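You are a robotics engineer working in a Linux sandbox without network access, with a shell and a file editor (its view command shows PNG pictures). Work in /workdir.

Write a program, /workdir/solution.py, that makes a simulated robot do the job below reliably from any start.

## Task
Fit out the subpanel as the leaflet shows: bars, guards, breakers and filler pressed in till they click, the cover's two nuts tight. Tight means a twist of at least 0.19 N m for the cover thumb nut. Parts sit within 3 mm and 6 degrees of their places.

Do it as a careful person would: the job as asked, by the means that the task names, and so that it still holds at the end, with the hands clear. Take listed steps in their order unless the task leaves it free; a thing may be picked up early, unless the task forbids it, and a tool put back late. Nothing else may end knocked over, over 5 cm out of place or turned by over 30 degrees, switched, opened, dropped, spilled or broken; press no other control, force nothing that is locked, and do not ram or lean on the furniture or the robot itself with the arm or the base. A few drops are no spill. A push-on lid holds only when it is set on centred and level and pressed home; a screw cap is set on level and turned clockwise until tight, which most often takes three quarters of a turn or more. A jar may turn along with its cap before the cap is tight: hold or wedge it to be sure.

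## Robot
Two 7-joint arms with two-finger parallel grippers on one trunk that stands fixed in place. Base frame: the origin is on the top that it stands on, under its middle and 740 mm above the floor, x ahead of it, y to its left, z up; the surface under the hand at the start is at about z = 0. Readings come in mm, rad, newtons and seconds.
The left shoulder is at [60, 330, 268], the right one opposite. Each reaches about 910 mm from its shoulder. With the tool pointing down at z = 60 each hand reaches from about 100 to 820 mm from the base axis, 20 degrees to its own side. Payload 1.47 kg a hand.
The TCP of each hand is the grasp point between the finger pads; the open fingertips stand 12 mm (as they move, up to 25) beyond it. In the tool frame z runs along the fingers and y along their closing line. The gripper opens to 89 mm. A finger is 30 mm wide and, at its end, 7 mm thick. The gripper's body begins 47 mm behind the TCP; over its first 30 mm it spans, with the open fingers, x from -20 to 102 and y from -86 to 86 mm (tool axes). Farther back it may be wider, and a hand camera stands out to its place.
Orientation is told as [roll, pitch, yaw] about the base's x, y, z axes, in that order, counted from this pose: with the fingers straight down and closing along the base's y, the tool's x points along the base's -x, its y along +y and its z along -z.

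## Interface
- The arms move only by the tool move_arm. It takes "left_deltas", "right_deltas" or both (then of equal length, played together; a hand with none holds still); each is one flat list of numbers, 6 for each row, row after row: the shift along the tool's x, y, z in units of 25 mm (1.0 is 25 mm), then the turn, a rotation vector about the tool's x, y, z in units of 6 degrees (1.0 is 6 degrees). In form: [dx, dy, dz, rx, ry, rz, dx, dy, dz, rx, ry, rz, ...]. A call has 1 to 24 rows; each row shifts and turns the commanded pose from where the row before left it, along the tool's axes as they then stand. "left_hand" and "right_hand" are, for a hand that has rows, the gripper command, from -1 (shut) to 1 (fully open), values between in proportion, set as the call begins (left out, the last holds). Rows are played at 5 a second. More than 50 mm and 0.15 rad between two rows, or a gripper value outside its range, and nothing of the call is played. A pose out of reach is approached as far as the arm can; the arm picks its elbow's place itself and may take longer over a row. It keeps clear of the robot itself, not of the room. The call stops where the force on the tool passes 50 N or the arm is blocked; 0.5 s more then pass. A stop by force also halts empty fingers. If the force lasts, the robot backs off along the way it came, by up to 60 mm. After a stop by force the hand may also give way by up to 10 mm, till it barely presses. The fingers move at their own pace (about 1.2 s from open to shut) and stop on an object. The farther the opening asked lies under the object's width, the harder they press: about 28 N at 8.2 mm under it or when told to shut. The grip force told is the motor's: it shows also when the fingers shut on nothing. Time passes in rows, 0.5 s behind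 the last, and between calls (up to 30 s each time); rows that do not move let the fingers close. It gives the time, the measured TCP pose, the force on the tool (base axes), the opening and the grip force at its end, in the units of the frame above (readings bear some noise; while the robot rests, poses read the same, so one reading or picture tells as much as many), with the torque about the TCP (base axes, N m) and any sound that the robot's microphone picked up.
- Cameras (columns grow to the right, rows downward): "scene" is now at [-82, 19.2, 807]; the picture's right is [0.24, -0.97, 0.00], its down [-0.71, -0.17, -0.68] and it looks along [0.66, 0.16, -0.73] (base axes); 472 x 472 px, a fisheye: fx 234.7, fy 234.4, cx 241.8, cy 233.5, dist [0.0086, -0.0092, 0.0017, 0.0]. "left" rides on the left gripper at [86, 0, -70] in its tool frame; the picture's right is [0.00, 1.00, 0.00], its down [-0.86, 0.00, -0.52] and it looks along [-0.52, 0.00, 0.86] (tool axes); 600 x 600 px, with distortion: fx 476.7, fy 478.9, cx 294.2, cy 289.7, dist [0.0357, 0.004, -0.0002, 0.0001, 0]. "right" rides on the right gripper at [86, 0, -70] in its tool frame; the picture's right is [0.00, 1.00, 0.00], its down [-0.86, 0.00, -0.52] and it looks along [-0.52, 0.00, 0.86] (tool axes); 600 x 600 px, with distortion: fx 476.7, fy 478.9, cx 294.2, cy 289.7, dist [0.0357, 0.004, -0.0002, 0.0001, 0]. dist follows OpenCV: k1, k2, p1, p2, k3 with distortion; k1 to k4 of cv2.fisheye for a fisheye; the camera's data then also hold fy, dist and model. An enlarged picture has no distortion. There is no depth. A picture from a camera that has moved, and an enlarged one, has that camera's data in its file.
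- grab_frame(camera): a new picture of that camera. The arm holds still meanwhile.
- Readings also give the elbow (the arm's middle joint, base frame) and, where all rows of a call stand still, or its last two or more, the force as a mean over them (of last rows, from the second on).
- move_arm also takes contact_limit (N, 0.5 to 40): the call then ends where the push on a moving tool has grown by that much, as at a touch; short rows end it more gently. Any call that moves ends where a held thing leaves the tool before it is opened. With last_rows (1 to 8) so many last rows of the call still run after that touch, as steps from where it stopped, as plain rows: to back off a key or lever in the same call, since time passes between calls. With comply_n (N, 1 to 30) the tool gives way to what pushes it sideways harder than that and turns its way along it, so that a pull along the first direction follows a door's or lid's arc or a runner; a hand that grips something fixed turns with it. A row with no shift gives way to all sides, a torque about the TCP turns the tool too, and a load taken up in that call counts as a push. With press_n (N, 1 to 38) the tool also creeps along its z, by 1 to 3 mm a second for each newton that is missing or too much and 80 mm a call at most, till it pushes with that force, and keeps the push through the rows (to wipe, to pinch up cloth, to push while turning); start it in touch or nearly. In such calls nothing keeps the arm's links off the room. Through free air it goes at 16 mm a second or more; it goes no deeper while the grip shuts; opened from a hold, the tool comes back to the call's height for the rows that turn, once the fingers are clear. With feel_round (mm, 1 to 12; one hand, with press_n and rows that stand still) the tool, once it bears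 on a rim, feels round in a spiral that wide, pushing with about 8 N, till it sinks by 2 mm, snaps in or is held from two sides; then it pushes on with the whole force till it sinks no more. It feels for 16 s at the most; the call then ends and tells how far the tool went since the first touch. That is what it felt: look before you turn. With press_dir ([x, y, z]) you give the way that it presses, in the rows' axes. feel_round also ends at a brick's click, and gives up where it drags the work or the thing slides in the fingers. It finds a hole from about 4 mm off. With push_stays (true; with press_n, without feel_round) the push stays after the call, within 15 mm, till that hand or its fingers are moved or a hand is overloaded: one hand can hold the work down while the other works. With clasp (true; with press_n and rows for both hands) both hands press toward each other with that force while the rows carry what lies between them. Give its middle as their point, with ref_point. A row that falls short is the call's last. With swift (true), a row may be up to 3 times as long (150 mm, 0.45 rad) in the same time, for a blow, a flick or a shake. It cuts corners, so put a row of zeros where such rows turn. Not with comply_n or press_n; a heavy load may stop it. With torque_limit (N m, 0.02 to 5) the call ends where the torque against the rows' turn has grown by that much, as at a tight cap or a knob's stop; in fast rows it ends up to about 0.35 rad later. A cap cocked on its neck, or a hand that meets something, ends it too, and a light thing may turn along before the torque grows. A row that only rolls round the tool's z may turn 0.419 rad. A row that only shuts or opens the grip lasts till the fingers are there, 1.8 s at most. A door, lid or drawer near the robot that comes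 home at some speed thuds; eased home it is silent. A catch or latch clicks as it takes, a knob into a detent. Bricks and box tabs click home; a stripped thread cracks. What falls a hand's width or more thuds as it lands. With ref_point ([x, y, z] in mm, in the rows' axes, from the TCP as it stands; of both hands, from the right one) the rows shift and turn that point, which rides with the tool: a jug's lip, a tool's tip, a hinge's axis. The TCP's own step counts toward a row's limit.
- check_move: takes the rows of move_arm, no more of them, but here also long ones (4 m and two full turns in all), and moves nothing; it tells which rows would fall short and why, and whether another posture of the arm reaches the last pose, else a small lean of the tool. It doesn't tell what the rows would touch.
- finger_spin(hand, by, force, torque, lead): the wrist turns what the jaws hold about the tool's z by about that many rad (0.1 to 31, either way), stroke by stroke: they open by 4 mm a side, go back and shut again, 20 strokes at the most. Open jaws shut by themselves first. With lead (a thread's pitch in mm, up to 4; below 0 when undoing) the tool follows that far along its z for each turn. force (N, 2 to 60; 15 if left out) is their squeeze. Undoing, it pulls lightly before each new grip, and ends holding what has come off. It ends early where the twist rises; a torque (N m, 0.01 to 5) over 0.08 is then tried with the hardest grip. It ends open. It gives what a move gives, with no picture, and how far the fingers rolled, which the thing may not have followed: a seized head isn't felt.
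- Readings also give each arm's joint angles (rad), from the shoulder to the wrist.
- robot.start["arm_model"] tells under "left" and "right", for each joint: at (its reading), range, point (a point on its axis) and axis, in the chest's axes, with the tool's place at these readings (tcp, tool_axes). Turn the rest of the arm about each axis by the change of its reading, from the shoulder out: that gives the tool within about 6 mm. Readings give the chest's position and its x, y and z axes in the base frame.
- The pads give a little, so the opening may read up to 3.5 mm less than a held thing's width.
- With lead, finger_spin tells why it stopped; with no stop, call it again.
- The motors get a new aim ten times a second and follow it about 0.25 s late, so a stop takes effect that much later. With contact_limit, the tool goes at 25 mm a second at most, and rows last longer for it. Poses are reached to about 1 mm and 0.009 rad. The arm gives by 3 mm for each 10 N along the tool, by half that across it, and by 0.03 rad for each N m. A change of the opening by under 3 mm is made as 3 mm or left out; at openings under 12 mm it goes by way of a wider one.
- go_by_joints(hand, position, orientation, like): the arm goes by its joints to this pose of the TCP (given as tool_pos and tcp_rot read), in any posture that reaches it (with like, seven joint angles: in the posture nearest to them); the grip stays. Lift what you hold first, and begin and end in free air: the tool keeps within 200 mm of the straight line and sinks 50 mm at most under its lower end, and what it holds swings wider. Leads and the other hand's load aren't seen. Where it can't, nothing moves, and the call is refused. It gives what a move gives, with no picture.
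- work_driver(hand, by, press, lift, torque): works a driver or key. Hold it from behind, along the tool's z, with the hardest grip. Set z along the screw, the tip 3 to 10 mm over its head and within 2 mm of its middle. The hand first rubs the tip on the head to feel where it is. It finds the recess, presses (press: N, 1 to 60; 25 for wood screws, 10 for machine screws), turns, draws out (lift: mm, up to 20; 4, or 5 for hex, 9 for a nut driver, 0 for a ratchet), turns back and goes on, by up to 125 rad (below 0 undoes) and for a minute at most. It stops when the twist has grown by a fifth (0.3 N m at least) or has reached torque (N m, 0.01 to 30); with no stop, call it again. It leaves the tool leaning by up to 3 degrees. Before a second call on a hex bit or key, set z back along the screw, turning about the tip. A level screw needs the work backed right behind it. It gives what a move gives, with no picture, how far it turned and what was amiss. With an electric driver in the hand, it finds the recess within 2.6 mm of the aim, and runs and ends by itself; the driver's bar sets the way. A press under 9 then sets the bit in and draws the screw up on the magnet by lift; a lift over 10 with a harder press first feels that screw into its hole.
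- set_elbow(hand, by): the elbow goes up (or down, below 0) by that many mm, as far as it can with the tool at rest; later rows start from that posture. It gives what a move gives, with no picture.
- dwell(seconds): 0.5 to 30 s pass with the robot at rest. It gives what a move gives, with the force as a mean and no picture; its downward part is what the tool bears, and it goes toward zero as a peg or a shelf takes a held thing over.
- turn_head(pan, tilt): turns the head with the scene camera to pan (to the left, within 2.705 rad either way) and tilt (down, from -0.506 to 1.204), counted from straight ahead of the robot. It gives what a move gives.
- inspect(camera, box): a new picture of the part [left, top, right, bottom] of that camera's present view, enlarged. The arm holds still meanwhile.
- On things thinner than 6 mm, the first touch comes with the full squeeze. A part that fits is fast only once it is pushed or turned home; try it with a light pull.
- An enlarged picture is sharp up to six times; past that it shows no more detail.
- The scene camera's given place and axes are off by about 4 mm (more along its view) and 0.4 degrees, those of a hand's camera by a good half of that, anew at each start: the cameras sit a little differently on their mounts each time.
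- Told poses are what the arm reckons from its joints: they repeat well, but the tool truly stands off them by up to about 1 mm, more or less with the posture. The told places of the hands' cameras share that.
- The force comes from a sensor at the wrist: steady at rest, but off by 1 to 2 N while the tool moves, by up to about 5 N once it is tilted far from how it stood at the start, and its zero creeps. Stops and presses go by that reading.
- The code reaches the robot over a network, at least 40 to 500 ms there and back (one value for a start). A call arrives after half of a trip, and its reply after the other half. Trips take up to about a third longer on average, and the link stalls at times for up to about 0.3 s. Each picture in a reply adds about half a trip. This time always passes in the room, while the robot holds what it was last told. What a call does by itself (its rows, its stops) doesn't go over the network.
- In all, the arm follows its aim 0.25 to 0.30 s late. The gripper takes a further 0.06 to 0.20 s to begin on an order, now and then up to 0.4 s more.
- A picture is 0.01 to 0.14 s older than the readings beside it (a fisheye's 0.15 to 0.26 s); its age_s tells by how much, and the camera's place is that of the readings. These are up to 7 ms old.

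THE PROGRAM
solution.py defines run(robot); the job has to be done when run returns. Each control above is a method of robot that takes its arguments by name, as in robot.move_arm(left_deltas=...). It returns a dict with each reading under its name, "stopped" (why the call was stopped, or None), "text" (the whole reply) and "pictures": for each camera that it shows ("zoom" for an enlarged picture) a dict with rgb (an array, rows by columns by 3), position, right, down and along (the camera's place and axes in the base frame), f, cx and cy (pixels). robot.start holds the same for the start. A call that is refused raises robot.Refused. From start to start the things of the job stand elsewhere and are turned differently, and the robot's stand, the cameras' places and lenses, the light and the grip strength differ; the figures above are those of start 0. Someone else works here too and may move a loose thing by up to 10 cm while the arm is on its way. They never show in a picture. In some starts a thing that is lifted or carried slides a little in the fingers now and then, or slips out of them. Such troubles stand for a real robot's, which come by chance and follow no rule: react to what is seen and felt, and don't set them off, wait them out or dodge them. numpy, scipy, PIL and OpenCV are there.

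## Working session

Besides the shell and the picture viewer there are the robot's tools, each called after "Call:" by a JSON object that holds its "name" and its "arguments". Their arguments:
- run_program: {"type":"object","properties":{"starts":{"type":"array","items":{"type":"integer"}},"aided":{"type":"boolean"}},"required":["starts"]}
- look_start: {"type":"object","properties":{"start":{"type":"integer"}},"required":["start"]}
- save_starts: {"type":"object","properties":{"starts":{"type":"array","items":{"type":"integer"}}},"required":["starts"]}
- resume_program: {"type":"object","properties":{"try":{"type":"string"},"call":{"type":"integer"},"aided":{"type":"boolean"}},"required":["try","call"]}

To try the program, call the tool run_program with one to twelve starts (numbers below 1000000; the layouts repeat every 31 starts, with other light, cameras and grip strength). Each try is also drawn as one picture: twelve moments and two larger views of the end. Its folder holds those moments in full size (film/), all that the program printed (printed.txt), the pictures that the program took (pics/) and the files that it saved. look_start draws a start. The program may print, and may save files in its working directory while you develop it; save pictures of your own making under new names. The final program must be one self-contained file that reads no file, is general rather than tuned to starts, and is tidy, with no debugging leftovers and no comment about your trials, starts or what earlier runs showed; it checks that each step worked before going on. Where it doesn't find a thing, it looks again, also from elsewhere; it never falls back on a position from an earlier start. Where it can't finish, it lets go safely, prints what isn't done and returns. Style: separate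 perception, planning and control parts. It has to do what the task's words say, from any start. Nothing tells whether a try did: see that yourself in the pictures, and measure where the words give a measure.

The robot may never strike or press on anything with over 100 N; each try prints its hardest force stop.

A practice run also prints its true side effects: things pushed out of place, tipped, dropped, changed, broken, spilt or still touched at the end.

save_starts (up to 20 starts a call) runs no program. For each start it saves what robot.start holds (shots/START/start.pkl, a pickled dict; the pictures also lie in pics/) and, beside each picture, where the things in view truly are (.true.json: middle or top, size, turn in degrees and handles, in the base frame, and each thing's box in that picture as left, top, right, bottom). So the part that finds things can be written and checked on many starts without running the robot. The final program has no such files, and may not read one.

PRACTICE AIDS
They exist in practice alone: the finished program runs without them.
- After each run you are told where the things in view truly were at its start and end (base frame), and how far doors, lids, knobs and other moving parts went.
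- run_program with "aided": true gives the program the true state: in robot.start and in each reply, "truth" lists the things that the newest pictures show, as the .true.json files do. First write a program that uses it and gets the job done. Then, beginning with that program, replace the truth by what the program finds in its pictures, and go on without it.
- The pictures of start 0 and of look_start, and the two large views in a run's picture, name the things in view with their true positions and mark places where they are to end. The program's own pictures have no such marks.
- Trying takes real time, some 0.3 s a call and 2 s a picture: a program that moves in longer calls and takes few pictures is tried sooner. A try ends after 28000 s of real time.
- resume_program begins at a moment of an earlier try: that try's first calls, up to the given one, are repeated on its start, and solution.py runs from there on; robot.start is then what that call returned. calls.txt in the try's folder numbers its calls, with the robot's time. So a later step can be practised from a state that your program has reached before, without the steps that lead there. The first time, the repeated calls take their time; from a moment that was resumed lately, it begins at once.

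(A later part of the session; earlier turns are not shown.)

```bash
cd /workdir; cat src/f_planner.py
```

```text
# =============================================================================
# Planning, part 2: room for the gripper, grips, places to turn a part over, routes
# =============================================================================

Move = namedtuple("Move", "side grip opening goal final")  # goal: the thing's pose when it is let go
Route = namedtuple("Route", "lift waypoints")  # straight up to lift, then by the joints through (pose, joints)

TRUNK = 68  # how near to the axis of an arm's trunk the robot lets a gripper come

# Postures to try, counted from the upright one: with the wrist rolled, with the wrist flipped outward, with the elbow out
POSTURES = np.array([[0] * 7] + [[s * swing, lean, s * roll, fold, s * twist, bend, s * spin] for swing, lean, roll, fold, twist, bend, spin in (
    (0, 0, 0, 0, 0.9, 0, 0), (0.9, -0.5, -0.7, 0.9, 2.6, -1.65, -2.6), (-0.63, -0.9, 0.9, 0.9, 0.6, 0, -0.54)) for s in (1, -1)])


@functools.cache
def gripper_points(*widths):
    """Points on the fingers, and on the rest of the gripper, at these openings."""
    return (surface([solid for width in widths for solid in fingers(width)], 5),
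            surface([solid for width in widths for solid in hand(width)], 12))


@functools.cache
def gripper_hull(width):
    """Fewer points, for the room that the robot keeps round its gripper."""
    return surface(fingers(width) + hand(max(width, 55)), 22)


@functools.cache
def skin(kind, spacing=10):
    return surface(kind.shape.solids, spacing)


def swept(load):
    """Points in the tool's frame that a held thing may take up if it turns a little between the pads."""
    return np.vstack([apply(about_pads(turn(Y, angle)) @ load.pose, skin(load.kind)) for angle in (-0.22, 0, 0.22)])


def backed_off(tools, height):
    """Tool poses drawn back along the pads till they are so much higher: straight up, where the fingers close level."""
    tools = np.array(tools, float)
    way = Z - tools[..., 2:3, 1] * tools[..., :3, 1]
    tools[..., :3, 3] += height * way / np.maximum(way[..., 2:], 0.1)
    return tools


class Relief:
    """The height of whatever stands on each cell of the table."""

    def __init__(self, world, but=None):
        self.height = np.zeros(world.clear.shape, np.float32)
        layers = []
        for thing in world.things:
            for solid in thing.kind.bulk if thing is not but else ():
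                corners = apply(thing.pose, solid)
                top = corners[:, 2].max()
                if thing.kind in (LEAFLET, MAST):  # these slant
                    cloud = (corners[:, None] + np.linspace(0, 1, 60)[:, None, None, None] * (corners - corners[:, None])).reshape(-1, 3)
                    layers += [(z, cloud[cloud[:, 2] > z - 15]) for z in np.arange(top, 0, -15)]
                else:
                    layers.append((top, corners))
        for top, corners in sorted(layers, key=first):
            stamp(self.height, corners, float(top))
        for area, patch in blobs(world.strange):
            if area > 25000:  # something large, which may reach on beyond the mat that was seen
                patch = patch | (cv2.distanceTransform(np.uint8(~patch), cv2.DIST_L2, 3) * CELL < 120) & ~world.inland & ~world.clear
            self.height[patch] = np.maximum(self.height[patch], 280 if area > 25000 else 100 if area > 6000 else 75 if area > 900 else 20)
        self.widened = {}

    def over(self, points, margin):
        """How high each point is over everything within margin mm of it sideways."""
        if margin not in self.widened:
            self.widened[margin] = widen(self.height, margin / CELL)
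        return points[..., 2] - self.widened[margin][cells(points)]

    def admits(self, tools, widths, sideways=2, below=2):
        """For each tool pose: whether the gripper, at these openings, keeps so far beside or over everything."""
        free = np.ones(len(tools), bool)
        for stride in (16, 1):
            for points, more in zip(gripper_points(*widths), (0, 4)):
                for some in np.array_split(np.nonzero(free)[0], 1 + free.sum() // (400 * stride)):
                    free[some] = self.over(apply_each(tools[some], points[::stride]), sideways + more).min(1) > below + more
        return free

    def lets_in(self, tools, widths, sideways):
        """For each tool pose: whether the gripper has room there and on its way in."""
        free = self.admits(tools, widths, sideways, min(2, sideways + 1))
        for height in (10, 25, 45):
            some = free & (np.abs(tools[:, 2, 1]) > 0.1)
            free[some] = self.admits(backed_off(tools[some], height), widths[1:], sideways)
        return free


@functools.cache
def all_grips(kind):
    """Every way to pinch such a thing: arrays of tool poses, widths, firmness and a number for each direction."""
    tools, widths, firmness = [], [], []
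    weight = np.average([solid.mean(0) for solid in kind.shape.solids], 0, [ConvexHull(solid).volume for solid in kind.shape.solids])
    for (axis, solid), angle in itertools.product(kind.pinches, np.arange(48) * 7.5 * DEG):
        low, high, across = solid.min(0), solid.max(0), np.eye(3)[axis]
        middle, width = (low + high) / 2, high[axis] - low[axis]
        if width > WIDEST - 10:
            continue
        face = np.stack(np.meshgrid(*[[0] if k == axis else np.arange(-half + 1.5, half - 1, 1.5)
                                      for k, half in enumerate((high - low) / 2)]), -1).reshape(-1, 3)
        ahead = apply(turn(across, angle), np.roll(across, 1))
        aside = np.cross(across, ahead)
        u, v, centre = face @ aside, face @ ahead, (weight - middle) @ np.transpose([aside, ahead])
        offsets, depths = np.arange(-45, 46, 2.5), v.min() + np.arange(3, 36, 1.5)
        beside, within = (np.abs(u - offsets[:, None]) < PAD - 1) * 1.0, (v < depths[:, None]).T * 1.0
        count = np.maximum(beside @ within, 1e-3)
        lever = np.hypot(beside * u @ within / count - centre[0], beside * v @ within / count - centre[1])
        firm = np.log(np.minimum(count * 2.25, 300) / 300) - lever / 80
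        proud = skin(kind, 2) - middle  # what stands out over the faces has to stay clear of the fingers
        proud = proud[np.abs(proud @ across) > width / 2 + 1]
        clash = (np.abs(proud @ aside - offsets[:, None]) < PAD + 2.5) * 1.0 @ ((proud @ ahead)[:, None] < depths + 2.5)
        i, j = np.nonzero((count > min(18, 0.5 * len(face))) & (clash == 0))
        for s in SIDES:
            some = np.tile(pose(rotation=np.transpose([s * aside, s * across, ahead])), (len(i), 1, 1)).astype(np.float32)
            some[:, :3, 3] = middle + offsets[i, None] * aside + (depths[j, None] - fingertip(width)) * ahead
            tools.append(some)
            widths.append(np.full(len(i), width))
            firmness.append(firm[i, j])
    if kind is NUT:  # it can be pinched from any side
        rolls = np.float32(kind.twins[:18:3])
        tools, widths, firmness = [roll @ some for roll in rolls for some in tools], widths * len(rolls), firmness * len(rolls)
    family = [np.full(len(some), number) for number, some in enumerate(tools)]
    return [np.concatenate(values) for values in (tools, widths, firmness, family)]


def lowest_point(T, grips, widths):
    """How high over the table the gripper's lowest corner is, for grips on a thing in this pose."""
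    heights = np.zeros(len(grips))
    for width in np.unique(widths):
        corners = np.vstack(fingers(width) + [solid + (0, 0, 3) for solid in hand(min(width + 14, WIDEST))])
        up = T[2] @ grips[widths == width]
        heights[widths == width] = (up[:, :3] @ corners[ConvexHull(corners).vertices].T).min(1) + up[:, 3]
    return heights


def aloft(T, grip):
    """A held thing's pose on the table, raised as far as the gripper needs to keep off the table."""
    return raised(T, max(0, 2.6 - lowest_point(T, grip.tool[None], np.array([grip.width]))[0]))


def grip_number(kind, number):
    tools, widths, _, _ = all_grips(kind)
    return Grip(pose(tools[number, :3, 3], Rotation.from_matrix(tools[number, :3, :3]).as_matrix()), float(widths[number]))


@functools.cache
def fits_round(kind, up, number, opening):
    """Whether the open gripper slides in past a thing that lies with this side up."""
    tool = grip_number(kind, number).tool
    outside, up = apply(tool, np.vstack(gripper_points(opening))), unit(up - (up @ tool[:3, 1]) * tool[:3, 1])
    outside = outside[norm(np.cross(outside - kind.middle, up)) < kind.radius + 5]
    return not kind.shape.hides(1e5 * up, outside, min(2, (opening - grip_number(kind, number).width) / 4)).any()


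def halfway(a, b):
    """A posture about halfway between two, if possible one in which the wrist isn't straight."""
    return max((a + share * (b - a) for share in (0.5, 0.38, 0.62, 0.25, 0.75)), key=lambda joints: min(abs(joints[5]), 0.2))


def wander(a, b, free, allowed):
    """A path between two postures by way of random ones, grown from both ends; or None."""
    rng, trees = np.random.default_rng(0), ([[a]], [[b]])
    for k in range(800):
        mine, theirs = trees[k % 2], trees[1 - k % 2]
        path = mine[rng.integers(len(mine))]
        via = path[-1] + rng.normal(0, 0.3, 7)
        if allowed(via) and free(path[-1], via):
            mine.append(path + [via])
            other = min(theirs, key=lambda branch: norm(branch[-1] - via))
            if free(via, other[-1]):
                rest, path = (mine[-1] + other[::-1])[::-1 if k % 2 else 1], [a]
                while len(rest) > 1:  # leave out what isn't needed
                    rest = rest[next((n for n in range(len(rest) - 1, 1, -1) if free(rest[0], rest[n])), 1):]
                    path.append(rest[0])
                return path
    return None


class Planner:
    def __init__(self, start, world):
        self.world, self.arms = world, {side: Kinematics(start, side) for side in ("left", "right")}
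        self.refused = []  # (side, tool pose) that the robot would not or could not take

    # ---- reach

    def link_room(self, side, joints, relief):
        """How far the forearm and the wrist could sink."""
        forearm, wrist = self.arms[side].spine(joints)
        return np.minimum(relief.over(forearm, 56).min(1) - 62, relief.over(wrist, 46).min(1) - 52)

    def self_room(self, side, joints, width):
        """How far the forearm, the wrist and the gripper keep from the mast and from the trunks of both arms."""
        arm, other = self.arms[side], next(arm for name, arm in self.arms.items() if name != side)
        tools, pivots, axes = arm.forward(joints)
        shoulder = (pivots[:, 1] - 50 * axes[:, 1])[:, None]  # the housing that stands out beside the upper arm
        room = []
        for points, radius in ((np.hstack(arm.spine(joints)), 50), (apply_each(tools, gripper_hull(width)), 0)):
            mast = np.hypot(points[..., 0] + (points[..., 2] - 85) / 9, points[..., 1]) - 40
            trunk = norm(points[..., :2] - other.base) - np.interp(points[..., 2] + radius, (150, 200), (TRUNK, 105))
            own = np.hypot(norm(points[..., :2] - arm.base), np.maximum(0, points[..., 2] - 268)) - (54 if radius else TRUNK)
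            room.append(np.min([mast, trunk, own, norm(points - shoulder) - (56 if radius else 72)], (0, 2)) - radius)
        return np.minimum(*room)

    def off_trunks(self, tools, width):
        """How much nearer to the arms' trunks the robot would let the gripper come."""
        room = np.full(len(tools), np.inf)
        for arm in self.arms.values():
            near = norm(tools[:, :2, 3] - arm.base) < 250
            room[near] = norm(apply_each(tools[near], gripper_hull(width))[..., :2] - arm.base).min(1) - TRUNK
        return room

    def reach(self, side, tools, relief, width, rise=70):
        """Joint angles for tool poses, and how awkward each is: infinite if the arm can't go there and rise from there."""
        arm, tools = self.arms[side], np.reshape(tools, (-1, 4, 4))
        best, least = np.zeros((len(tools), 7)), np.full(len(tools), np.inf)
        radius = norm(tools[:, :2, 3] - 150 * tools[:, :2, 2] - arm.base)
        for change in POSTURES:
            flipped = abs(change[4]) > 2
            todo = np.nonzero((least > 1.0) & (radius < 290) if flipped else np.isinf(least) & (radius < 760))[0]
            if not len(todo):
                continue
            joints, low_ok = arm.solve(tools[todo], wrap(arm.upright_posture(tools[todo]) + change), 30, not change[2])
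            above, high_ok = arm.solve(raised(tools[todo], rise), joints, 8, False)
            spare = np.minimum(*(np.minimum(q - arm.low, arm.high - q).min(1) for q in (joints, above)))
            bent = np.minimum(np.abs(joints[:, 5]), np.abs(above[:, 5]))
            room = np.minimum(self.self_room(side, joints, width), self.self_room(side, above, width))
            good = low_ok & high_ok & (np.abs(above - joints).max(1) < 0.8) & (spare > 0.005)
            good &= (room > 0) & (self.link_room(side, joints, relief) > 0) & (np.abs(joints[:, 2]) < 1.4) & (joints[:, 1] > -1.15)
            cost = 3 * np.maximum(0, [0.4 - bent, 0.3 - spare, 0.9 - joints[:, 3], 0.5 - room / 60]).sum(0) + 0.4 * flipped
            better = good & (cost < least[todo])
            best[todo[better]], least[todo[better]] = joints[better], cost[better]
        for other, T in self.refused:
            alike = (norm(tools[:, :3, 3] - T[:3, 3]) < (40 if norm(T[:2, 3] - arm.base) > 200 else 4)) & (np.abs(tools[:, :3, :3] - T[:3, :3]).max((1, 2)) < 0.1)
            least[alike & (other == side)] = np.inf
        return best, least

    def viewpoints(self, side, point, distance, joints, tilts=(0.0, 0.35, 0.6)):
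        """Tool poses from which the hand's camera looks at a point, the handiest first."""
        relief, tools, costs = Relief(self.world), [], []
        for tilt, yaw in itertools.product(tilts, np.arange(12) * 30 * DEG):
            tool = hanging((0, 0, 0), yaw, 0.5434 - tilt)
            camera = tool @ CAMERA
            tools.append(pose(point - distance * camera[:3, 2] - camera[:3, 3]) @ tool)
            costs.append(2 * (tilt - tilts[0]) ** 2)
        tools = np.array(tools)
        postures, awkward = self.reach(side, tools, relief, WIDEST, 20)
        costs = costs + awkward + 0.1 * norm(postures - joints)
        eyes = (tools @ CAMERA)[:, None, :3, 3]
        in_sight = relief.over(point + np.linspace(0.3, 1, 30)[:, None] * (eyes - point), 30).min(1) > 0
        costs = np.where(relief.admits(tools, (WIDEST,), 12, 17), costs + 3 * ~in_sight, np.inf)
        return [tools[k] for k in np.argsort(costs) if np.isfinite(costs[k])]

    def nearest_sides(self, point):
        return sorted(self.arms, key=lambda side: norm(point[:2] - self.arms[side].base) - 250 * (side == "left"))

    def handy_sides(self):
        """The arms that can work in the box without stretching."""
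        box = self.world.box.middle
        best, other = self.nearest_sides(box)
        return (best, other) if norm(box[:2] - self.arms[other].base) < 600 else (best,)

    # ---- routes

    def shaft(self, side, tool, joints, width):
        """The poses straight over this one that the arm can rise through, with their joint angles."""
        tools = np.array([raised(tool, by) for by in range(0, 400, 10)])
        postures, ok = self.arms[side].solve(tools, joints, 14, False)
        room = self.self_room(side, postures, width)
        ok &= (room > min(0, room[0]) - 1) & (np.abs(np.diff(postures, axis=0, prepend=postures[:1])).max(1) < 0.25)
        return list(zip(tools, postures))[:1 + np.cumprod(ok[1:]).sum()]

    def stages(self, side, a, b):
        """Cuts a move by the joints into pieces that keep the tool near a straight line; gives their ends."""
        path = self.arms[side].forward(np.linspace(a, b, 9))[0][:, :3, 3]
        straight = norm(path - np.linspace(path[0], path[-1], 9)).max() < 120 and path[:, 2].min() > path[(0, -1), 2].min() - 25
        if straight and np.abs(b - a)[:6].max() < 1.5:
            return [b]
        return self.stages(side, a, halfway(a, b)) + self.stages(side, halfway(a, b), b)

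    def route(self, side, tool, joints, goal, width, load=None, may_rise=True):
        """A way from a pose to somewhere straight over the goal; load: a held thing, with its pose in the tool's frame."""
        relief, arm, width = Relief(self.world), self.arms[side], 5 * round(width / 5)
        cloud = np.vstack(gripper_points(min(width + 4, WIDEST)) + ((swept(load),) if load else ()))

        def headroom(postures):
            points = apply_each(arm.forward(postures)[0], cloud)
            return np.min([relief.over(points, 14).min(1) - 15, self.link_room(side, postures, relief) - 5,
                           self.self_room(side, postures, width) - 10], 0)

        def free(a, b):
            room = headroom(np.linspace(a, b, 4 + int(np.abs(b - a).max() / 0.05)))
            return room.min() >= min(0, room[0], room[-1]) - 1

        def lifted(shaft, height):
            points = apply(shaft[0][0], cloud)
            by = max(height - points[:, 2].min(), min(130 - points[:, 2].min(), 20 - relief.over(points, 14).min()))
            return shaft[int(np.clip(math.ceil(by / 10), 0, len(shaft) - 1))]

        targets = [target[0] for target, awkward in (self.reach(side, goal, relief, width, rise) for rise in (70, 20)) if np.isfinite(awkward[0])]
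        if not targets:
            return None
        up, down = self.shaft(side, tool, joints, width)[:None if may_rise else 1], self.shaft(side, goal, targets[0], width)

        def along(path, start, end):
            stages = [stage for p, q in zip(path, path[1:]) for stage in self.stages(side, p, q)]
            return Route(start, list(zip(list(arm.forward(stages)[0][:-1]) + [end], stages)))

        for height in (80, 125, 180, 250, 320):
            (start, a), (end, b) = lifted(up, height), lifted(down, height)
            detours = [] if height < 125 else [
                np.array([(1 - share) * a[0] + share * b[0], shoulder, 0, elbow, 0, 1.0, (1 - roll) * a[6] + roll * b[6]])
                for shoulder, elbow in ((0.0, 2.0), (-0.3, 2.0), (0.1, 1.5)) for share, roll in ((0.5, 0.5), (0, 0), (1, 1), (0, 1), (1, 0))]
            for path in [[a, b]] + [[a, via, b] for via in detours]:
                if all(free(p, q) for p, q in zip(path, path[1:])):
                    return along(path, start, end)
        (start, a), (end, b) = lifted(up, 180), lifted(down, 180)
        path = wander(a, b, free, lambda via: abs(via[5]) > 0.35 and (via > arm.low).all() and (via < arm.high).all() and headroom(via)[0] > 10)
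        return path and along(path, start, end)

    # ---- moves

    def final_moves(self, kind, T, step, relief):
        """Grips that take a part from where it lies straight to its seat, the best first."""
        seat, found = self.world.box.pose @ step.seat, []
        twins = kind.twins[:len(kind.twins) // 2] if kind is NUT else kind.twins
        grips = [(twin, grip, number) for number, grip in enumerate(step.grips) for twin in twins]
        picks = np.array([T @ twin @ grip.tool for twin, grip, _ in grips])
        sets = np.array([seat @ grip.tool for grip in step.grips])
        width, upright = step.grips[0].width, (picks[:, 2, 2] < 0.01) & (np.abs(picks[:, 2, 1]) < 0.75)
        crowded = relief.over(apply_each(sets, gripper_points(width)[1]), 4).min(1) < 2
        for extra, side in itertools.product((14, 8), self.handy_sides()):
            opening = max(width + extra, 18)
            usable = np.nonzero(relief.lets_in(picks, (width, opening), 4 if extra > 8 else 2) & upright)[0]
            if len(usable):
                before, pick_cost = self.reach(side, picks[usable], relief, opening)
                after, set_cost = self.reach(side, sets, relief, width + 6)
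                for k, posture, cost in zip(usable, before, pick_cost):
                    twin, grip, number = grips[k]
                    cost += set_cost[number] + 0.08 * norm(after[number] - posture) + norm(grip.tool[:2, 3]) / 40
                    if np.isfinite(cost) and not crowded[number]:
                        move = Move(side, Grip(twin @ grip.tool, width), opening, seat @ inverse(twin), True)
                        found.append((cost + (extra < 14) + 0.5 * (side == "right"), move))
        return [move for _, move in sorted(found, key=first)]

    def pickable(self, kind, T, rest, relief, sides, each=1):
        """(cost, side, grip, opening) for grips that can take a thing where it lies and set it down in this rest.

        So many grips are tried from each direction; with more than one, also tight ones and those that let go just over the mat.
        """
        tools, widths, firmness, family = all_grips(kind)
        at_pick, at_rest = T[2] @ tools, rest[2] @ tools
        keep = np.nonzero((at_pick[:, 2] < 0.01) & (at_rest[:, 2] < 0.01) & (np.abs(at_pick[:, 1]) < 0.75) & (np.abs(at_rest[:, 1]) < 0.1))[0]
        before, after = (lowest_point(P, tools[keep], widths[keep]) for P in (T, rest))
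        usable = (before > 2.5) & (after > 2.5) if each == 1 else (before > 1.5) & (after > -10)
        keep, spare = keep[usable], np.minimum(before, after)[usable]
        costs = -firmness[keep] - 0.05 * np.minimum(spare, 8) + 0.2 * np.maximum(0, 2.5 - spare)
        costs += 0.25 * (2 + at_pick[keep, 2] + at_rest[keep, 2]) ** 2 + at_pick[keep, 1] ** 2
        order = np.argsort(costs)
        if each == 1:
            order = order[np.unique(np.column_stack([family[keep[order]], np.floor(tools[keep[order], :3, 3] / 5)]), axis=0, return_index=True)[1]]
        keep, costs, options = keep[order], costs[order], []
        ups, served = [tuple(P[2, :3].round(2)) for P in (T, rest)], Counter()
        for width, extra in itertools.product(np.unique(widths[keep]).tolist(), (14, 8) if each == 1 else (14, 8, 5)):
            opening, found = min(width + extra, WIDEST), []
            some = np.nonzero((widths[keep] == width) & ~np.isin(family[keep], [n for n in served if served[n] == each]))[0]
            some = some[relief.lets_in(T @ tools[keep[some]], (width, opening), 2 * (extra // 6))]
            aside = self.off_trunks(T @ tools[keep[some]], opening)
            some, cost = some[aside > 0], (costs[some] + np.maximum(0, 1 - aside / 15) + 0.4 * (extra < 14) + (extra < 8))[aside > 0]
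            tries = Counter()
            for k in np.argsort(cost):
                number = keep[some[k]]
                tries[family[number]] += 1
                if served[family[number]] < each and tries[family[number]] < 25 and all(fits_round(kind, up, number, opening) for up in ups):
                    served[family[number]] += 1
                    found.append((cost[k], grip_number(kind, number)))
            for side in sides if found else ():
                _, awkward = self.reach(side, [T @ grip.tool for _, grip in found], relief, opening)
                options += [(cost + 0.5 * more + 0.6 * (side == "right"), side, grip, opening)
                            for (cost, grip), more in zip(found, awkward) if np.isfinite(more)]
        return sorted(options, key=first)

    def places(self, side, kind, rest, grip, opening, near, relief):
        """Poses in this rest, on bare mat, in which the held thing can be set down; the best first."""
        world, base = self.world, self.arms[side].base
        held = aloft(rest, grip) @ grip.tool
        footprint = norm(apply(rest, kind.shape.corners)[:, :2]).max()
        bare = (world.clear | (relief.height == 0) & ~world.strange & (norm(CELLS - near[:2]) < kind.radius)) & (relief.height == 0)
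        free = cv2.distanceTransform((widen(widen(bare, 2), -2) & world.table).astype(np.uint8), cv2.DIST_L2, 5)[::8, ::8] * CELL - footprint
        spots = np.dstack([CELLS[::8, ::8], np.zeros(free.shape)])
        distance = norm(spots[..., :2] - base)
        usable = (free > 15) & (distance > 220) & (distance < 720) & (spots[..., 0] > 120) & world.station(spots)
        usable &= widen(world.table, -(footprint + 35) / CELL)[::8, ::8] > 0
        spots, free, distance = spots[usable], free[usable], distance[usable]
        costs = (norm(spots - near) + norm(spots - world.box.pose[:3, 3])) / 700
        costs += np.maximum(0, [(45 - free) / 30, (distance - 600) / 150, (300 - distance) / 100, (280 - spots[:, 0]) / 120]).sum(0)
        yaws = np.arange(24) * 15 * DEG
        costs = costs[:, None] + np.zeros(len(yaws))
        if held[2, 2] > -0.75:  # a tool that lies nearly level has to point away from the shoulder
            turned = np.abs(wrap(heading(held[:3, 2]) + yaws - np.arctan2(*(spots[:, :2] - base).T[::-1])[:, None]))
            costs += np.where((turned < 110 * DEG) & (distance[:, None] > 330), np.maximum(0, 520 - distance[:, None]) / 150, np.inf)
        order = np.argsort(costs, None)[:np.isfinite(costs).sum()]
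        for batch in np.array_split(order, 1 + len(order) // 500) if len(order) else ():
            i, j = np.unravel_index(batch, costs.shape)
            frames = np.array([flat(*spots[a, :2], yaws[b]) for a, b in zip(i, j)])
            roomy = np.nonzero(relief.admits(frames @ held, (grip.width, opening), 8))[0]
            if len(roomy):
                _, awkward = self.reach(side, frames[roomy] @ held, relief, opening)
                for k in np.argsort(costs[i, j][roomy] + awkward)[:np.isfinite(awkward).sum()]:
                    yield frames[roomy[k]] @ rest

    def moves(self, thing, step):
        """First moves of the ways to bring a part to its seat, the shortest ways first."""
        kind, relief = thing.kind, Relief(self.world, thing)
        rests = {tuple((rest @ twin)[2, :3].round(2)): (number, rest @ twin)
                 for number, rest in enumerate(kind.rests) for twin in kind.twins[::-(-len(kind.twins) // 4)]}.values()
        failures = Counter()  # how often a rest has led nowhere with so many moves left

        @functools.cache
        def options(key, each):
            T, sides = np.reshape(key, (4, 4)), self.handy_sides() if each == 1 else self.arms
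            found = [(cost + 0.3 * (number > 0) + 0.3 * (number == kind.rest_of(T)), number, rest, *way)
                     for number, rest in rests for cost, *way in self.pickable(kind, T, rest, relief, sides, each)[:6]]
            return sorted(found, key=first)

        def search(T, left, each):
            if not left:
                yield from self.final_moves(kind, T, step, relief)
                return
            patience = 24 if left == 1 else 3
            for _, number, rest, side, grip, opening in options(tuple(T.flat), each):
                tried, places = [], self.places(side, kind, rest, grip, opening, apply(T, kind.middle), relief)
                for goal in places if failures[number, left] < patience else ():
                    if failures[number, left] >= patience or len(tried) >= patience / 2:
                        break
                    if all(norm(goal[:3, 3] - other[:3, 3]) > 80 or np.abs(goal - other)[:3, :3].max() > 0.4 for other in tried):
                        tried.append(goal)
                        if next(search(goal, left - 1, each), None):
                            yield Move(side, grip, opening, goal, False)
                        else:
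                            failures[number, left] += 1

        for each, detours in ((1, 0), (1, 1), (1, 2), (1, 3), (8, 1), (8, 2), (8, 3)):
            failures.clear()
            yield from search(thing.pose, detours, each)

    def finishing_move(self, step):
        """The move that only makes fast a part which already sits on its seat, or None."""
        seat, relief = self.world.box.pose @ step.seat, Relief(self.world)
        for side in self.handy_sides():
            _, awkward = self.reach(side, [raised(seat @ grip.tool, 25) for grip in step.grips], relief, 20)
            if np.isfinite(awkward.min()):
                grip = step.grips[awkward.argmin()]
                return Move(side, grip, grip.width + 8, seat, True)
        return None

    def moves_away(self, thing, point):
        """Moves that take a part, as it lies, out of the way of a point."""
        kind, relief = thing.kind, Relief(self.world, thing)
        rest = kind.grounded(thing.pose)
        for _, side, grip, opening in self.pickable(kind, thing.pose, rest, relief, self.handy_sides())[:4]:
            goal = next((T for T in self.places(side, kind, rest, grip, opening, thing.middle, relief) if norm(T[:3, 3] - point) > 190), None)
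            if goal is not None:
                yield Move(side, grip, opening, goal, False)

    def choices(self, things, step):
        """(part, move) for first moves with one of these parts; then for moves that clear the room round the first."""
        for thing in things:
            yield from ((thing, move) for move in itertools.islice(self.moves(thing, step), 12))
        point = things[0].middle
        for other in sorted(self.world.things, key=lambda other: norm(other.middle - point)):
            if other.loose and other is not things[0] and norm(other.middle - point) < other.kind.radius + 70:
                yield from ((other, move) for move in self.moves_away(other, point))
```

```bash
cd /workdir; cat src/d_scene.py
```

```text
# =============================================================================
# Perception, part 2: which things lie where on the mat
# =============================================================================

TINTS = np.array([[1 / 3, 1 / 3, 1 / 3], [-0.85, 1, -0.15], [0, 1, -1]], np.float32).T  # lightness, green, yellow

# How each paint differs from the mat beside it, and by how much that varies, in the tints above
PAINTS = {
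    "dark": ((-0.46, -0.18, -0.19), (0.28, 0.05, 0.08)),
    "steel": ((-0.4, -0.17, -0.2), (0.4, 0.05, 0.08)),
    "grey": ((0.52, -0.16, -0.21), (0.2, 0.05, 0.07)),
    "white": ((0.78, -0.16, -0.17), (0.25, 0.05, 0.07)),
    "silver": ((0.45, -0.14, -0.19), (0.4, 0.07, 0.08)),
    "brass": ((0.12, -0.24, 0.52), (0.4, 0.07, 0.14)),
    "yellow": ((0.25, -0.14, 0.92), (0.35, 0.06, 0.27)),
    "button": ((0.1, -0.15, 0.4), (0.5, 0.08, 0.4)),
    "blue": ((0.0, 0.12, -0.72), (0.3, 0.12, 0.15)),
    "red": ((-0.12, -0.93, -0.1), (0.3, 0.2, 0.1)),
}
MAT = np.array([4.5, 0.09, 0.31])  # roughly: each camera's own figure is found from here


def paint_cost(paint, colour, trust_in_light=1.0):
    middle, spread = PAINTS[paint]
    return float(((colour - middle) / spread) ** 2 @ (trust_in_light, 1, 1))


def first(entry):
    return entry[0]


class Thing:
    def __init__(self, kind, T, loose=True):
        self.kind, self.pose, self.loose = kind, T, loose
        self.troubles = 0  # how often it couldn't be taken

    @property
    def middle(self):
        return apply(self.pose, self.kind.middle)

    @property
    def corners(self):
        return apply(self.pose, self.kind.shape.corners)

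    @property
    def on_mat(self):
        """Whether it lies on the bare mat in one of its rests."""
        rest = self.kind.rests[self.kind.rest_of(self.pose)]
        return self.corners[:, 2].min() < 3 and abs(self.middle[2] - apply(rest, self.kind.middle)[2]) < 1.5


def telltale(view, kind, T):
    """For a bar: 1 if its top in this pose shows the row of screws, -1 if it is bare, 0 if it is out of sight."""
    if kind not in BARS:
        return 0.0
    screws, eye, ramp = round(kind.shape.high[0] / 7), apply(inverse(T), view.pose[:3, 3]), unit(np.arange(28) - 13.5)[:, None]
    ripples = []
    for y, z in itertools.product((-3, 0, 3), (16.4, 17)):
        line = np.array([(x, y, 17) for x in np.arange(0.25 - 7 * screws, 7 * screws, 0.5)])
        points = apply(T, line + (z - 17) * Z)
        pixels = view.project(points)
        seen = view.inside(pixels) & ~view.blocked(points, (kind.shape, T)) & ~kind.shape.hides(eye, line, -0.1)
        rows = view.sample(pixels).reshape(screws, 28, 3)[seen.reshape(screws, 28).all(1)]  # one row for each screw
        if len(rows) > 1:
            rows = rows - rows.mean(1, keepdims=True) - ramp * (rows * ramp).sum(1, keepdims=True)
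            ripples.append(((rows.sum(0) ** 2).sum() - (rows ** 2).sum()) / (28 * len(rows) * (len(rows) - 1)))
    return float(np.clip(math.sqrt(max(0, *ripples)) / 0.015 - 2, -1, 1)) if ripples else 0.0


class Finder:
    """Explains what a picture shows against the mat, by the outlines, edges and colours of things."""

    def __init__(self, view, mat):
        self.view = view
        colour = np.log(cv2.GaussianBlur(view.rgb.astype(np.float32), (0, 0), 0.8) + 8) @ TINTS
        some = colour[::4, ::4].reshape(-1, 3)
        for _ in range(5):
            alike = (np.abs(some - mat) < (9, 0.07, 0.14)).all(1)
            if alike.mean() > 0.15:
                mat = np.median(some[alike], 0)
        self.mat, self.colour = mat, colour - mat
        self.glare = (view.rgb.max(2) >= 225) & (self.colour[..., 0] > 0.5)
        self.bare = (np.hypot(self.colour[..., 1] / 0.085, self.colour[..., 2] / 0.17) < 1) & ~self.glare
        self.hidden = np.pad(np.zeros(np.subtract(self.bare.shape, 4), bool), 2, constant_values=True)
        for shape, T in view.blockers:
            self.hidden |= view.outline(shape.solids, T, 5)
        self.bare &= ~self.hidden
        self.filled = np.where(self.bare, -1, ~self.hidden).astype(np.float32)  # 1: a thing, -1: the mat, 0: can't tell

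    def scale(self, point):
        """Pixels for each mm at this point."""
        return self.view.f / max(apply(inverse(self.view.pose), point)[2], 50)

    def explain(self, thing, margin=3.0):
        covered = self.view.outline(thing.kind.shape.solids, thing.pose, 1 + margin * self.scale(thing.pose[:3, 3]))
        self.filled[covered & (self.filled > 0)] = 0

    def guesses(self, kind, rest, at, yaws=None):
        """(score, pose) of the two ways in which a thing near this pixel would fill its outline best."""
        view, height = self.view, apply(rest, kind.middle)[2]
        spot = view.ground(at, height)
        cell = max(1.4, kind.radius / 24) * self.scale(spot)
        half = 48 if kind.radius > 25 else 24
        grid = np.mgrid[-half:half, -half:half].T * cell + at
        window = view.sample(grid, cv2.blur(self.filled, (math.ceil(cell),) * 2)) * view.inside(grid, 0)
        spectrum = cv2.dft(window.astype(np.float32))
        if yaws is None:
            yaws = np.arange(0, 2 * math.pi / (kind.repeat if rest[2, 2] > 0.9 else 1) - 1e-3, 10 * DEG)
        solids, scores, poses, reach = kind.shape.solids[:8], [], [], round(0.45 * half)
        corners, ends = apply(rest, np.vstack(solids)), np.cumsum([len(solid) for solid in solids])[:-1]
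        for yaw in yaws:
            inside = np.zeros(window.shape, np.uint8)
            for outline in np.split((view.project(apply(flat(*spot[:2], yaw), corners)) - at) / cell + half, ends):
                fill(inside, outline)
            kernel = (1.5 * inside - 0.5 * widen(inside, 3)).astype(np.float32)
            score = cv2.idft(cv2.mulSpectrums(spectrum, cv2.dft(kernel), 0, conjB=True), flags=cv2.DFT_SCALE | cv2.DFT_REAL_OUTPUT)
            _, best, _, where = cv2.minMaxLoc(np.roll(score, reach, (0, 1))[:2 * reach + 1, :2 * reach + 1])
            scores.append(best / max(np.abs(kernel).sum(), 1))
            poses.append(flat(*view.ground(at + (np.array(where) - reach) * cell, height)[:2], yaw) @ rest)
        peaks = np.nonzero((scores >= np.roll(scores, 1)) & (scores >= np.roll(scores, -1)))[0]
        return sorted(((scores[k], poses[k]) for k in peaks), key=first, reverse=True)[:2]

    def shares(self, kind, T):
        """What share of a thing's outline shows something, shows the mat, and spills over its border."""
        view, scale = self.view, self.scale(apply(T, kind.middle))
        inside = view.outline(kind.shape.solids, T)
        core = widen(inside, -1 - 0.7 * scale) > 0
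        ring = (widen(inside, 2 + 3.5 * scale) > 0) & (widen(inside, 1 + 1.2 * scale) == 0)
        in_view = view.inside(view.project(apply(T, kind.shape.middle))).mean()
        if not core.any() or not ring.any():
            return 0.0, 0.0, 0.0
        return in_view * (self.filled[core] > 0).mean(), in_view * self.bare[core].mean(), (self.filled[ring] > 0).mean()

    def colours(self, kind, T):
        """The colour that each paint of a thing shows, against the mat round it."""
        view = self.view
        labels = np.zeros(view.size[::-1], np.uint8)
        far = [-norm(apply(T, solid.mean(0)) - view.pose[:3, 3]) for solid in kind.shape.solids]
        for k in np.argsort(far):
            fill(labels, view.project(apply(T, kind.shape.solids[k])), 1 + kind.paints.index(kind.paints[k]))
        near = (widen(labels, 12) > 0) & self.bare
        light = np.percentile(self.colour[near, 0], 70) if near.any() else 0.0
        colours = {}
        for paint in set(kind.paints):
            k = kind.paints.index(paint)
            rows, columns = np.nonzero((widen(labels == 1 + k, -1) > 0) & ~self.glare)
            pixels = np.transpose([columns, rows])[::1 + len(rows) // 100]
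            pixels = pixels[~view.blocked(view.ground(pixels, apply(T, kind.shape.solids[k].mean(0))[2]), (kind.shape, T))]
            if len(pixels) >= 6:
                colours[paint] = np.median(self.colour[pixels[:, 1], pixels[:, 0]], 0) - (light, 0, 0)
        return colours

    def discord(self, kind, T):
        """How badly the colours suit such a thing."""
        return min(20.0, sum(min(paint_cost(paint, colour), 14) for paint, colour in self.colours(kind, T).items()))

    def best_sort(self, kind, T, bias=0.0):
        """The kind, among those of this shape, that the colours suit best."""
        sorts = SLIM_BREAKERS if kind in SLIM_BREAKERS else [kind]
        return min(sorts, key=lambda sort: self.discord(sort, T) - bias * (sort is kind))

    def rate(self, kind, T, reach=4.0):
        """Fits a thing that rests on the table near this pose; gives (merit, thing)."""
        T, match = fit_on_table([self.view], kind, T, reach)
        shown, bare, spill = self.shares(kind, T)
        merit = match.support - 2 * bare - 0.7 * spill - 0.02 * self.discord(kind, T) - 2 * max(0, 0.7 - shown)
        return merit + 0.1 * telltale(self.view, kind, T), Thing(kind, T)

    def identify(self, at, kinds, likely=(), most=6):
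        """(merit, thing) for what lies at this pixel, or None. likely: (kind, rest number) pairs besides the usual."""
        half = max(3, round(5 * self.scale(self.view.ground(at))))
        patch = tuple(slice(max(0, int(k) - half), max(0, int(k)) + half) for k in at[::-1])
        if self.glare[patch].mean() < 0.3:
            colour = np.median(self.colour[patch], (0, 1))
            kinds = [kind for kind in kinds if min(paint_cost(paint, colour, 0.2) for paint in kind.paints) < 20]
        ways = [(kind, number) for kind in kinds for number in range(len(kind.rests))]
        rated = []
        for odd in (False, True):
            guesses = [(score, kind, T) for kind, number in ways if odd == (number >= kind.usual and (kind, number) not in likely)
                       for score, T in self.guesses(kind, kind.rests[number], at) if score > 0.4]
            guesses = [(score - 0.01 * self.discord(kind, T), kind, T) for score, kind, T in sorted(guesses, key=first, reverse=True)[:4 * most]]
            guesses.sort(key=first, reverse=True)
            for score, kind, T in guesses[:most]:
                if score > guesses[0][0] - 0.15:
                    merit, thing = self.rate(kind, T)
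                    rated.append((merit - 0.12 * odd, thing))
            if rated and max(map(first, rated)) > 0.3:
                break
        if not rated:
            return None
        best = max(rated, key=first)[1]
        kind = self.best_sort(best.kind, best.pose)
        return max((self.rate(kind, best.pose @ alias) for alias in [np.eye(4)] + kind.aliases), key=first)


def fit_on_table(views, kind, T, reach=0.0):
    """The pose, slid and turned on the table, in which a thing lies best on the pictures' edges."""
    middle = apply(T, kind.middle)
    start = shift(-middle[0], -middle[1]) @ T

    def placed(x):
        return flat(middle[0] + x[0], middle[1] + x[1], x[2]) @ start
    size = max(reach, 2.0)
    match = Match([(view, kind.shape, lambda x, back=inverse(view.pose): back @ placed(x)) for view in views],
                  (size, size, size / kind.radius if kind.repeat < 24 or abs(T[2, 2]) < 0.9 else 1e-4))
    if reach:
        match.search(reach, 500)
    return placed(match.refine().x), match


CELL = 2.0
CORNER = np.array([-200.0, -900.0])
CELLS = np.mgrid[:500, :1000].transpose(1, 2, 0) * CELL + CORNER  # the x and y of each cell of the maps


def cells(points):
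    """The index into the maps of the cells under these points."""
    index = np.rint((np.asarray(points)[..., :2] - CORNER) / CELL).astype(int)
    return np.clip(index[..., 0], 0, 499), np.clip(index[..., 1], 0, 999)


def stamp(grid, points, value=1):
    fill(grid, ((np.asarray(points)[:, :2] - CORNER) / CELL)[:, ::-1], value)


def blobs(mask):
    """(area in square mm, mask) of each connected patch of a map."""
    count, labels, stats, _ = cv2.connectedComponentsWithStats(mask.astype(np.uint8))
    return [(stats[k, cv2.CC_STAT_AREA] * CELL ** 2, labels == k) for k in range(1, count)]


class World:
    """What is known of the table: its things, where the mat was seen, and what is there but unexplained."""

    def __init__(self, columns):
        self.things, self.box, self.mats = list(columns), None, {}
        self.fitted = []  # the things that sit in the box
        self.puzzles = []  # spots where something was seen from near by but not made out
        self.clear, self.strange, self.suspect, self.table, self.inland = np.zeros((5,) + CELLS.shape[:2], bool)

    def of_kind(self, kind):
        return [thing for thing in self.things if thing.kind is kind and thing.loose]

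    def read(self, view):
        """Notes where a picture shows the mat, and gives its finder."""
        finder = Finder(view, self.mats.get(view.camera, MAT))
        self.mats[view.camera] = finder.mat
        self.clear |= self._spread(view, finder.bare) > 0.9
        solid = [patch for area, patch in blobs(widen(self.clear, -5)) if area > 6000]
        if solid:
            table = np.zeros(self.table.shape, np.uint8)
            stamp(table, CELLS[np.any(solid, 0)])
            self.table, self.inland = widen(table, 5) > 0, widen(table, -3) > 0
        return finder

    @staticmethod
    def _spread(view, image):
        """An image of the picture's size, laid out on the table."""
        pixels = view.project(np.dstack([CELLS, np.zeros(CELLS.shape[:2])]))
        return view.sample(pixels, image.astype(np.float32)) * view.inside(pixels)

    def prepare(self, finder, but=None):
        """Leaves in a finder only what is on the table and is not a known thing; gives each pixel's place."""
        view = finder.view
        ground = view.ground(np.mgrid[:view.size[0], :view.size[1]].T)
        finder.filled[~self.table[cells(ground)]] = 0
        for thing in self.things:
            if thing is not but:
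                finder.explain(thing, 3 if thing.kind in PARTS + [BOX, COVER] else 12)
        return ground

    @staticmethod
    def _seeds(finder, ground, thinnest, area=True):
        """(pixel, radius in mm) of the thickest unexplained patches, one after the other."""
        view = finder.view
        size = ((ground - view.pose[:3, 3]) @ view.pose[:3, 2]) / view.f
        todo = (area & (size < 2.5)).astype(np.uint8)
        for _ in range(40):
            todo[finder.filled <= 0] = 0
            _, radius, _, at = cv2.minMaxLoc((cv2.distanceTransform(todo, cv2.DIST_L2, 3) * size).astype(np.float32))
            if radius < thinnest:
                return
            yield np.array(at, float), radius
            cv2.circle(todo, at, round(max(1.6 * radius, 14) / size[at[::-1]]), 0, -1)

    def find_large(self, kind, finders, near=None):
        """Looks for the box, the cover or (near a given pose) the leaflet; adds it if it is found."""
        guesses, yaws = [], None if near is None else heading(near[:, 0]) + np.arange(-10, 11, 5) * DEG
        for finder in finders:
            seeds = [at for at, _ in itertools.islice(self._seeds(finder, self.prepare(finder), 25), 6)]
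            for at in seeds if near is None else [finder.view.project(apply(near, kind.middle))]:
                if finder.view.inside(at, -200):
                    guesses += [(score, T, finder) for score, T in finder.guesses(kind, kind.rests[0], at, yaws)[:1]]
        rated = []
        for _, rough, finder in sorted(guesses, key=first, reverse=True)[:3]:
            for _, T in finder.guesses(kind, kind.rests[0], finder.view.project(apply(rough, kind.middle)), yaws):
                T, match = fit_on_table([finder.view], kind, fit_on_table([finder.view], kind, T, 20)[0], 4)
                _, bare, spill = finder.shares(kind, T)
                rated.append((match.support - 2 * bare - 0.3 * spill, Thing(kind, T, loose=kind is COVER)))
        merit, thing = max(rated, key=first, default=(0, None))
        if merit < 0.15:
            return None
        self.things.append(thing)
        return thing

    def station(self, points):
        """Which points lie where this job's parts belong: beside the box and not at the next job."""
        return apply(inverse(self.box.pose), points)[..., 0] < 380

    def _recheck(self, finder):
        """Follows the loose things that a picture shows a little moved, and forgets those that are gone."""
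        for thing in [thing for thing in self.things if thing.loose and thing.on_mat]:
            shown, bare, _ = finder.shares(thing.kind, thing.pose)
            gone = bare > 0.3
            if not gone and shown + bare > 0.85 and finder.scale(thing.middle) > 0.9:
                T, match = fit_on_table([finder.view], thing.kind, thing.pose, 5)
                gone = match.support <= 0.3 and bare > 0.08
                if match.support > 0.3:
                    thing.pose = T
            if gone:
                self.things.remove(thing)
                self.forget(thing.middle, 110 + thing.kind.radius)

    def update(self, finder, closer=None):
        """Brings the things and the maps up to date by a picture; closer(point) gives an enlarged view of what is new."""
        view = finder.view
        self._recheck(finder)
        if closer and not any(thing.kind is COVER for thing in self.things):
            self.find_large(COVER, [finder])
        ground, shown = self.prepare(finder), self._spread(view, ~finder.hidden) > 0.9
        if closer:
            self.suspect &= ~shown
        patience = len(self.puzzles) + 6 if closer else 0
        for at, radius in self._seeds(finder, ground, 3, self.station(ground) & self.inland[cells(ground)]):
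            point, found = view.ground(at, 10), None
            if 3.5 < radius < 45 and len(self.puzzles) < patience and sum(norm(point - spot) < 20 for spot in self.puzzles) < 3:
                near = self.enlarged(closer(point))
                found = near.identify(near.view.project(point), PARTS)
                if not found or found[0] < (0.22 if norm(at - view.centre) < 70 else 0.42):
                    self.puzzles.append(point)
                    found = None
            if found:
                self.things.append(found[1])
                finder.explain(found[1])
            elif radius < 45:
                self.suspect |= norm(CELLS - point[:2]) < 10
        self.clear |= self._spread(view, finder.bare) > 0.9
        self.strange[shown] = (widen(widen(self._spread(view, finder.filled) > 0.9, -2), 2) > 0)[shown]
        self.strange &= self.inland & ~self.clear

    def forget(self, point, radius):
        """Takes the mat round a point as unseen."""
        self.clear &= norm(CELLS - point[:2]) > radius
        self.puzzles[:] = [spot for spot in self.puzzles if norm((spot - point)[:2]) > radius]

    def enlarged(self, view, but=None):
        finder = Finder(view, self.mats[view.camera])
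        self.prepare(finder, but)
        return finder

    def unexplored(self, visited):
        """The middle of the place that is most likely to hold a part not yet found, or None."""
        covered = np.zeros(self.clear.shape, np.uint8)
        for thing in self.things:
            stamp(covered, thing.corners)
        spots = np.dstack([CELLS, np.zeros(CELLS.shape[:2])])
        todo = self.inland & self.station(spots) & (widen(covered, 3) == 0)
        for spot in visited:
            todo &= norm(spots - spot) > 70
        for mask in (self.strange & todo, self.suspect & todo, ~self.clear & todo):
            mask = widen(mask, -3)
            if mask.any():
                return spots[np.unravel_index((cv2.blur(mask.astype(np.float32), (90, 90)) * mask).argmax(), mask.shape)]
        return None


def calibrate(views, things):
    """Corrects the box's pose and finds a camera's mount, from pictures of the box and the things in it."""
    centre = things[0].pose

    def moved(x):
        return centre @ flat(*x[:3]) @ inverse(centre)
    match = Match([(view, thing.kind.shape, lambda x, view=view, T=thing.pose: inverse(view.told @ nudge(x[3:])) @ moved(x) @ T)
                   for view in views for thing in things], (5, 5, 0.02, 2, 2, 3, 0.004, 0.004, 0.004))
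    match.search(12).search(3).refine((0.8, 0.5, 0.3, 0.3))
    return moved(match.x), nudge(match.x[3:]), match


def fit_in_hand(view, kind, held, reach):
    """The pose in the tool's frame of a thing that may have slid and turned between the pads.

    Its distance from the camera shows poorly, so it is taken to have changed no more than its place across the sight.
    """
    back = inverse(view.pose) @ view.tool
    sight = unit((apply(held, kind.middle) - CAMERA[:3, 3]) * (1, 0, 1))

    def fit(start, reach, depth):
        def slid(x):
            return about_pads(nudge(np.append(x[:3] @ [np.cross(Y, sight), Y, sight], x[3:]))) @ start
        spread = np.multiply((1, 0.15, 0, 0.006, 0.03, 0.006), reach / 2) + (0, 0, depth, 0, 0, 0)
        match = Match([(view, kind.shape, lambda x: back @ slid(x))], spread).search(reach).refine()
        return slid(match.x), match

    T, match = fit(held, reach, 0.3)
    if abs(match.x[0]) > 1.2:
        T, match = fit(held, reach, abs(match.x[0]) / 2)
    for start, freedom, margin in [(held, reach, 0.12)] + [(T @ slide, 4, 0.05) for slide in kind.slides]:
        other = fit(start, freedom, freedom / 2)
        if other[1].support > match.support + margin:
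            T, match = other
    return T, match


def fit_near(views, things, about, spread, reach):
    """The shift by which things stand off their poses, all together, as seen near a point."""
    about = pose(about)

    def moved(x):
        return about @ nudge(x) @ inverse(about)
    match = Match([(view, thing.kind.shape, lambda x, back=inverse(view.pose), T=thing.pose: back @ moved(x) @ T)
                   for view in views for thing in things], spread)
    return moved(match.search(reach).refine().x), match


def fit_lying(view, kind, T, reach):
    """How well a thing that lies near this pose fits the picture, and the pose in which it does."""
    spread = np.multiply((1, 1, 0, 0, 0, 1 / kind.radius if kind is not NUT else 1e-4), reach / 2) + (0, 0, 0.8, 0.003, 0.003, 0)
    change, match = fit_near([view], [Thing(kind, T)], apply(T, kind.middle), spread, reach)
    return match.support + 0.1 * telltale(view, kind, change @ T), change @ T


def fit_box(view, things, about):
    return fit_near([view], things, about, (1.0, 1.0, 0.7, 0.003, 0.003, 0.004), 3)
```

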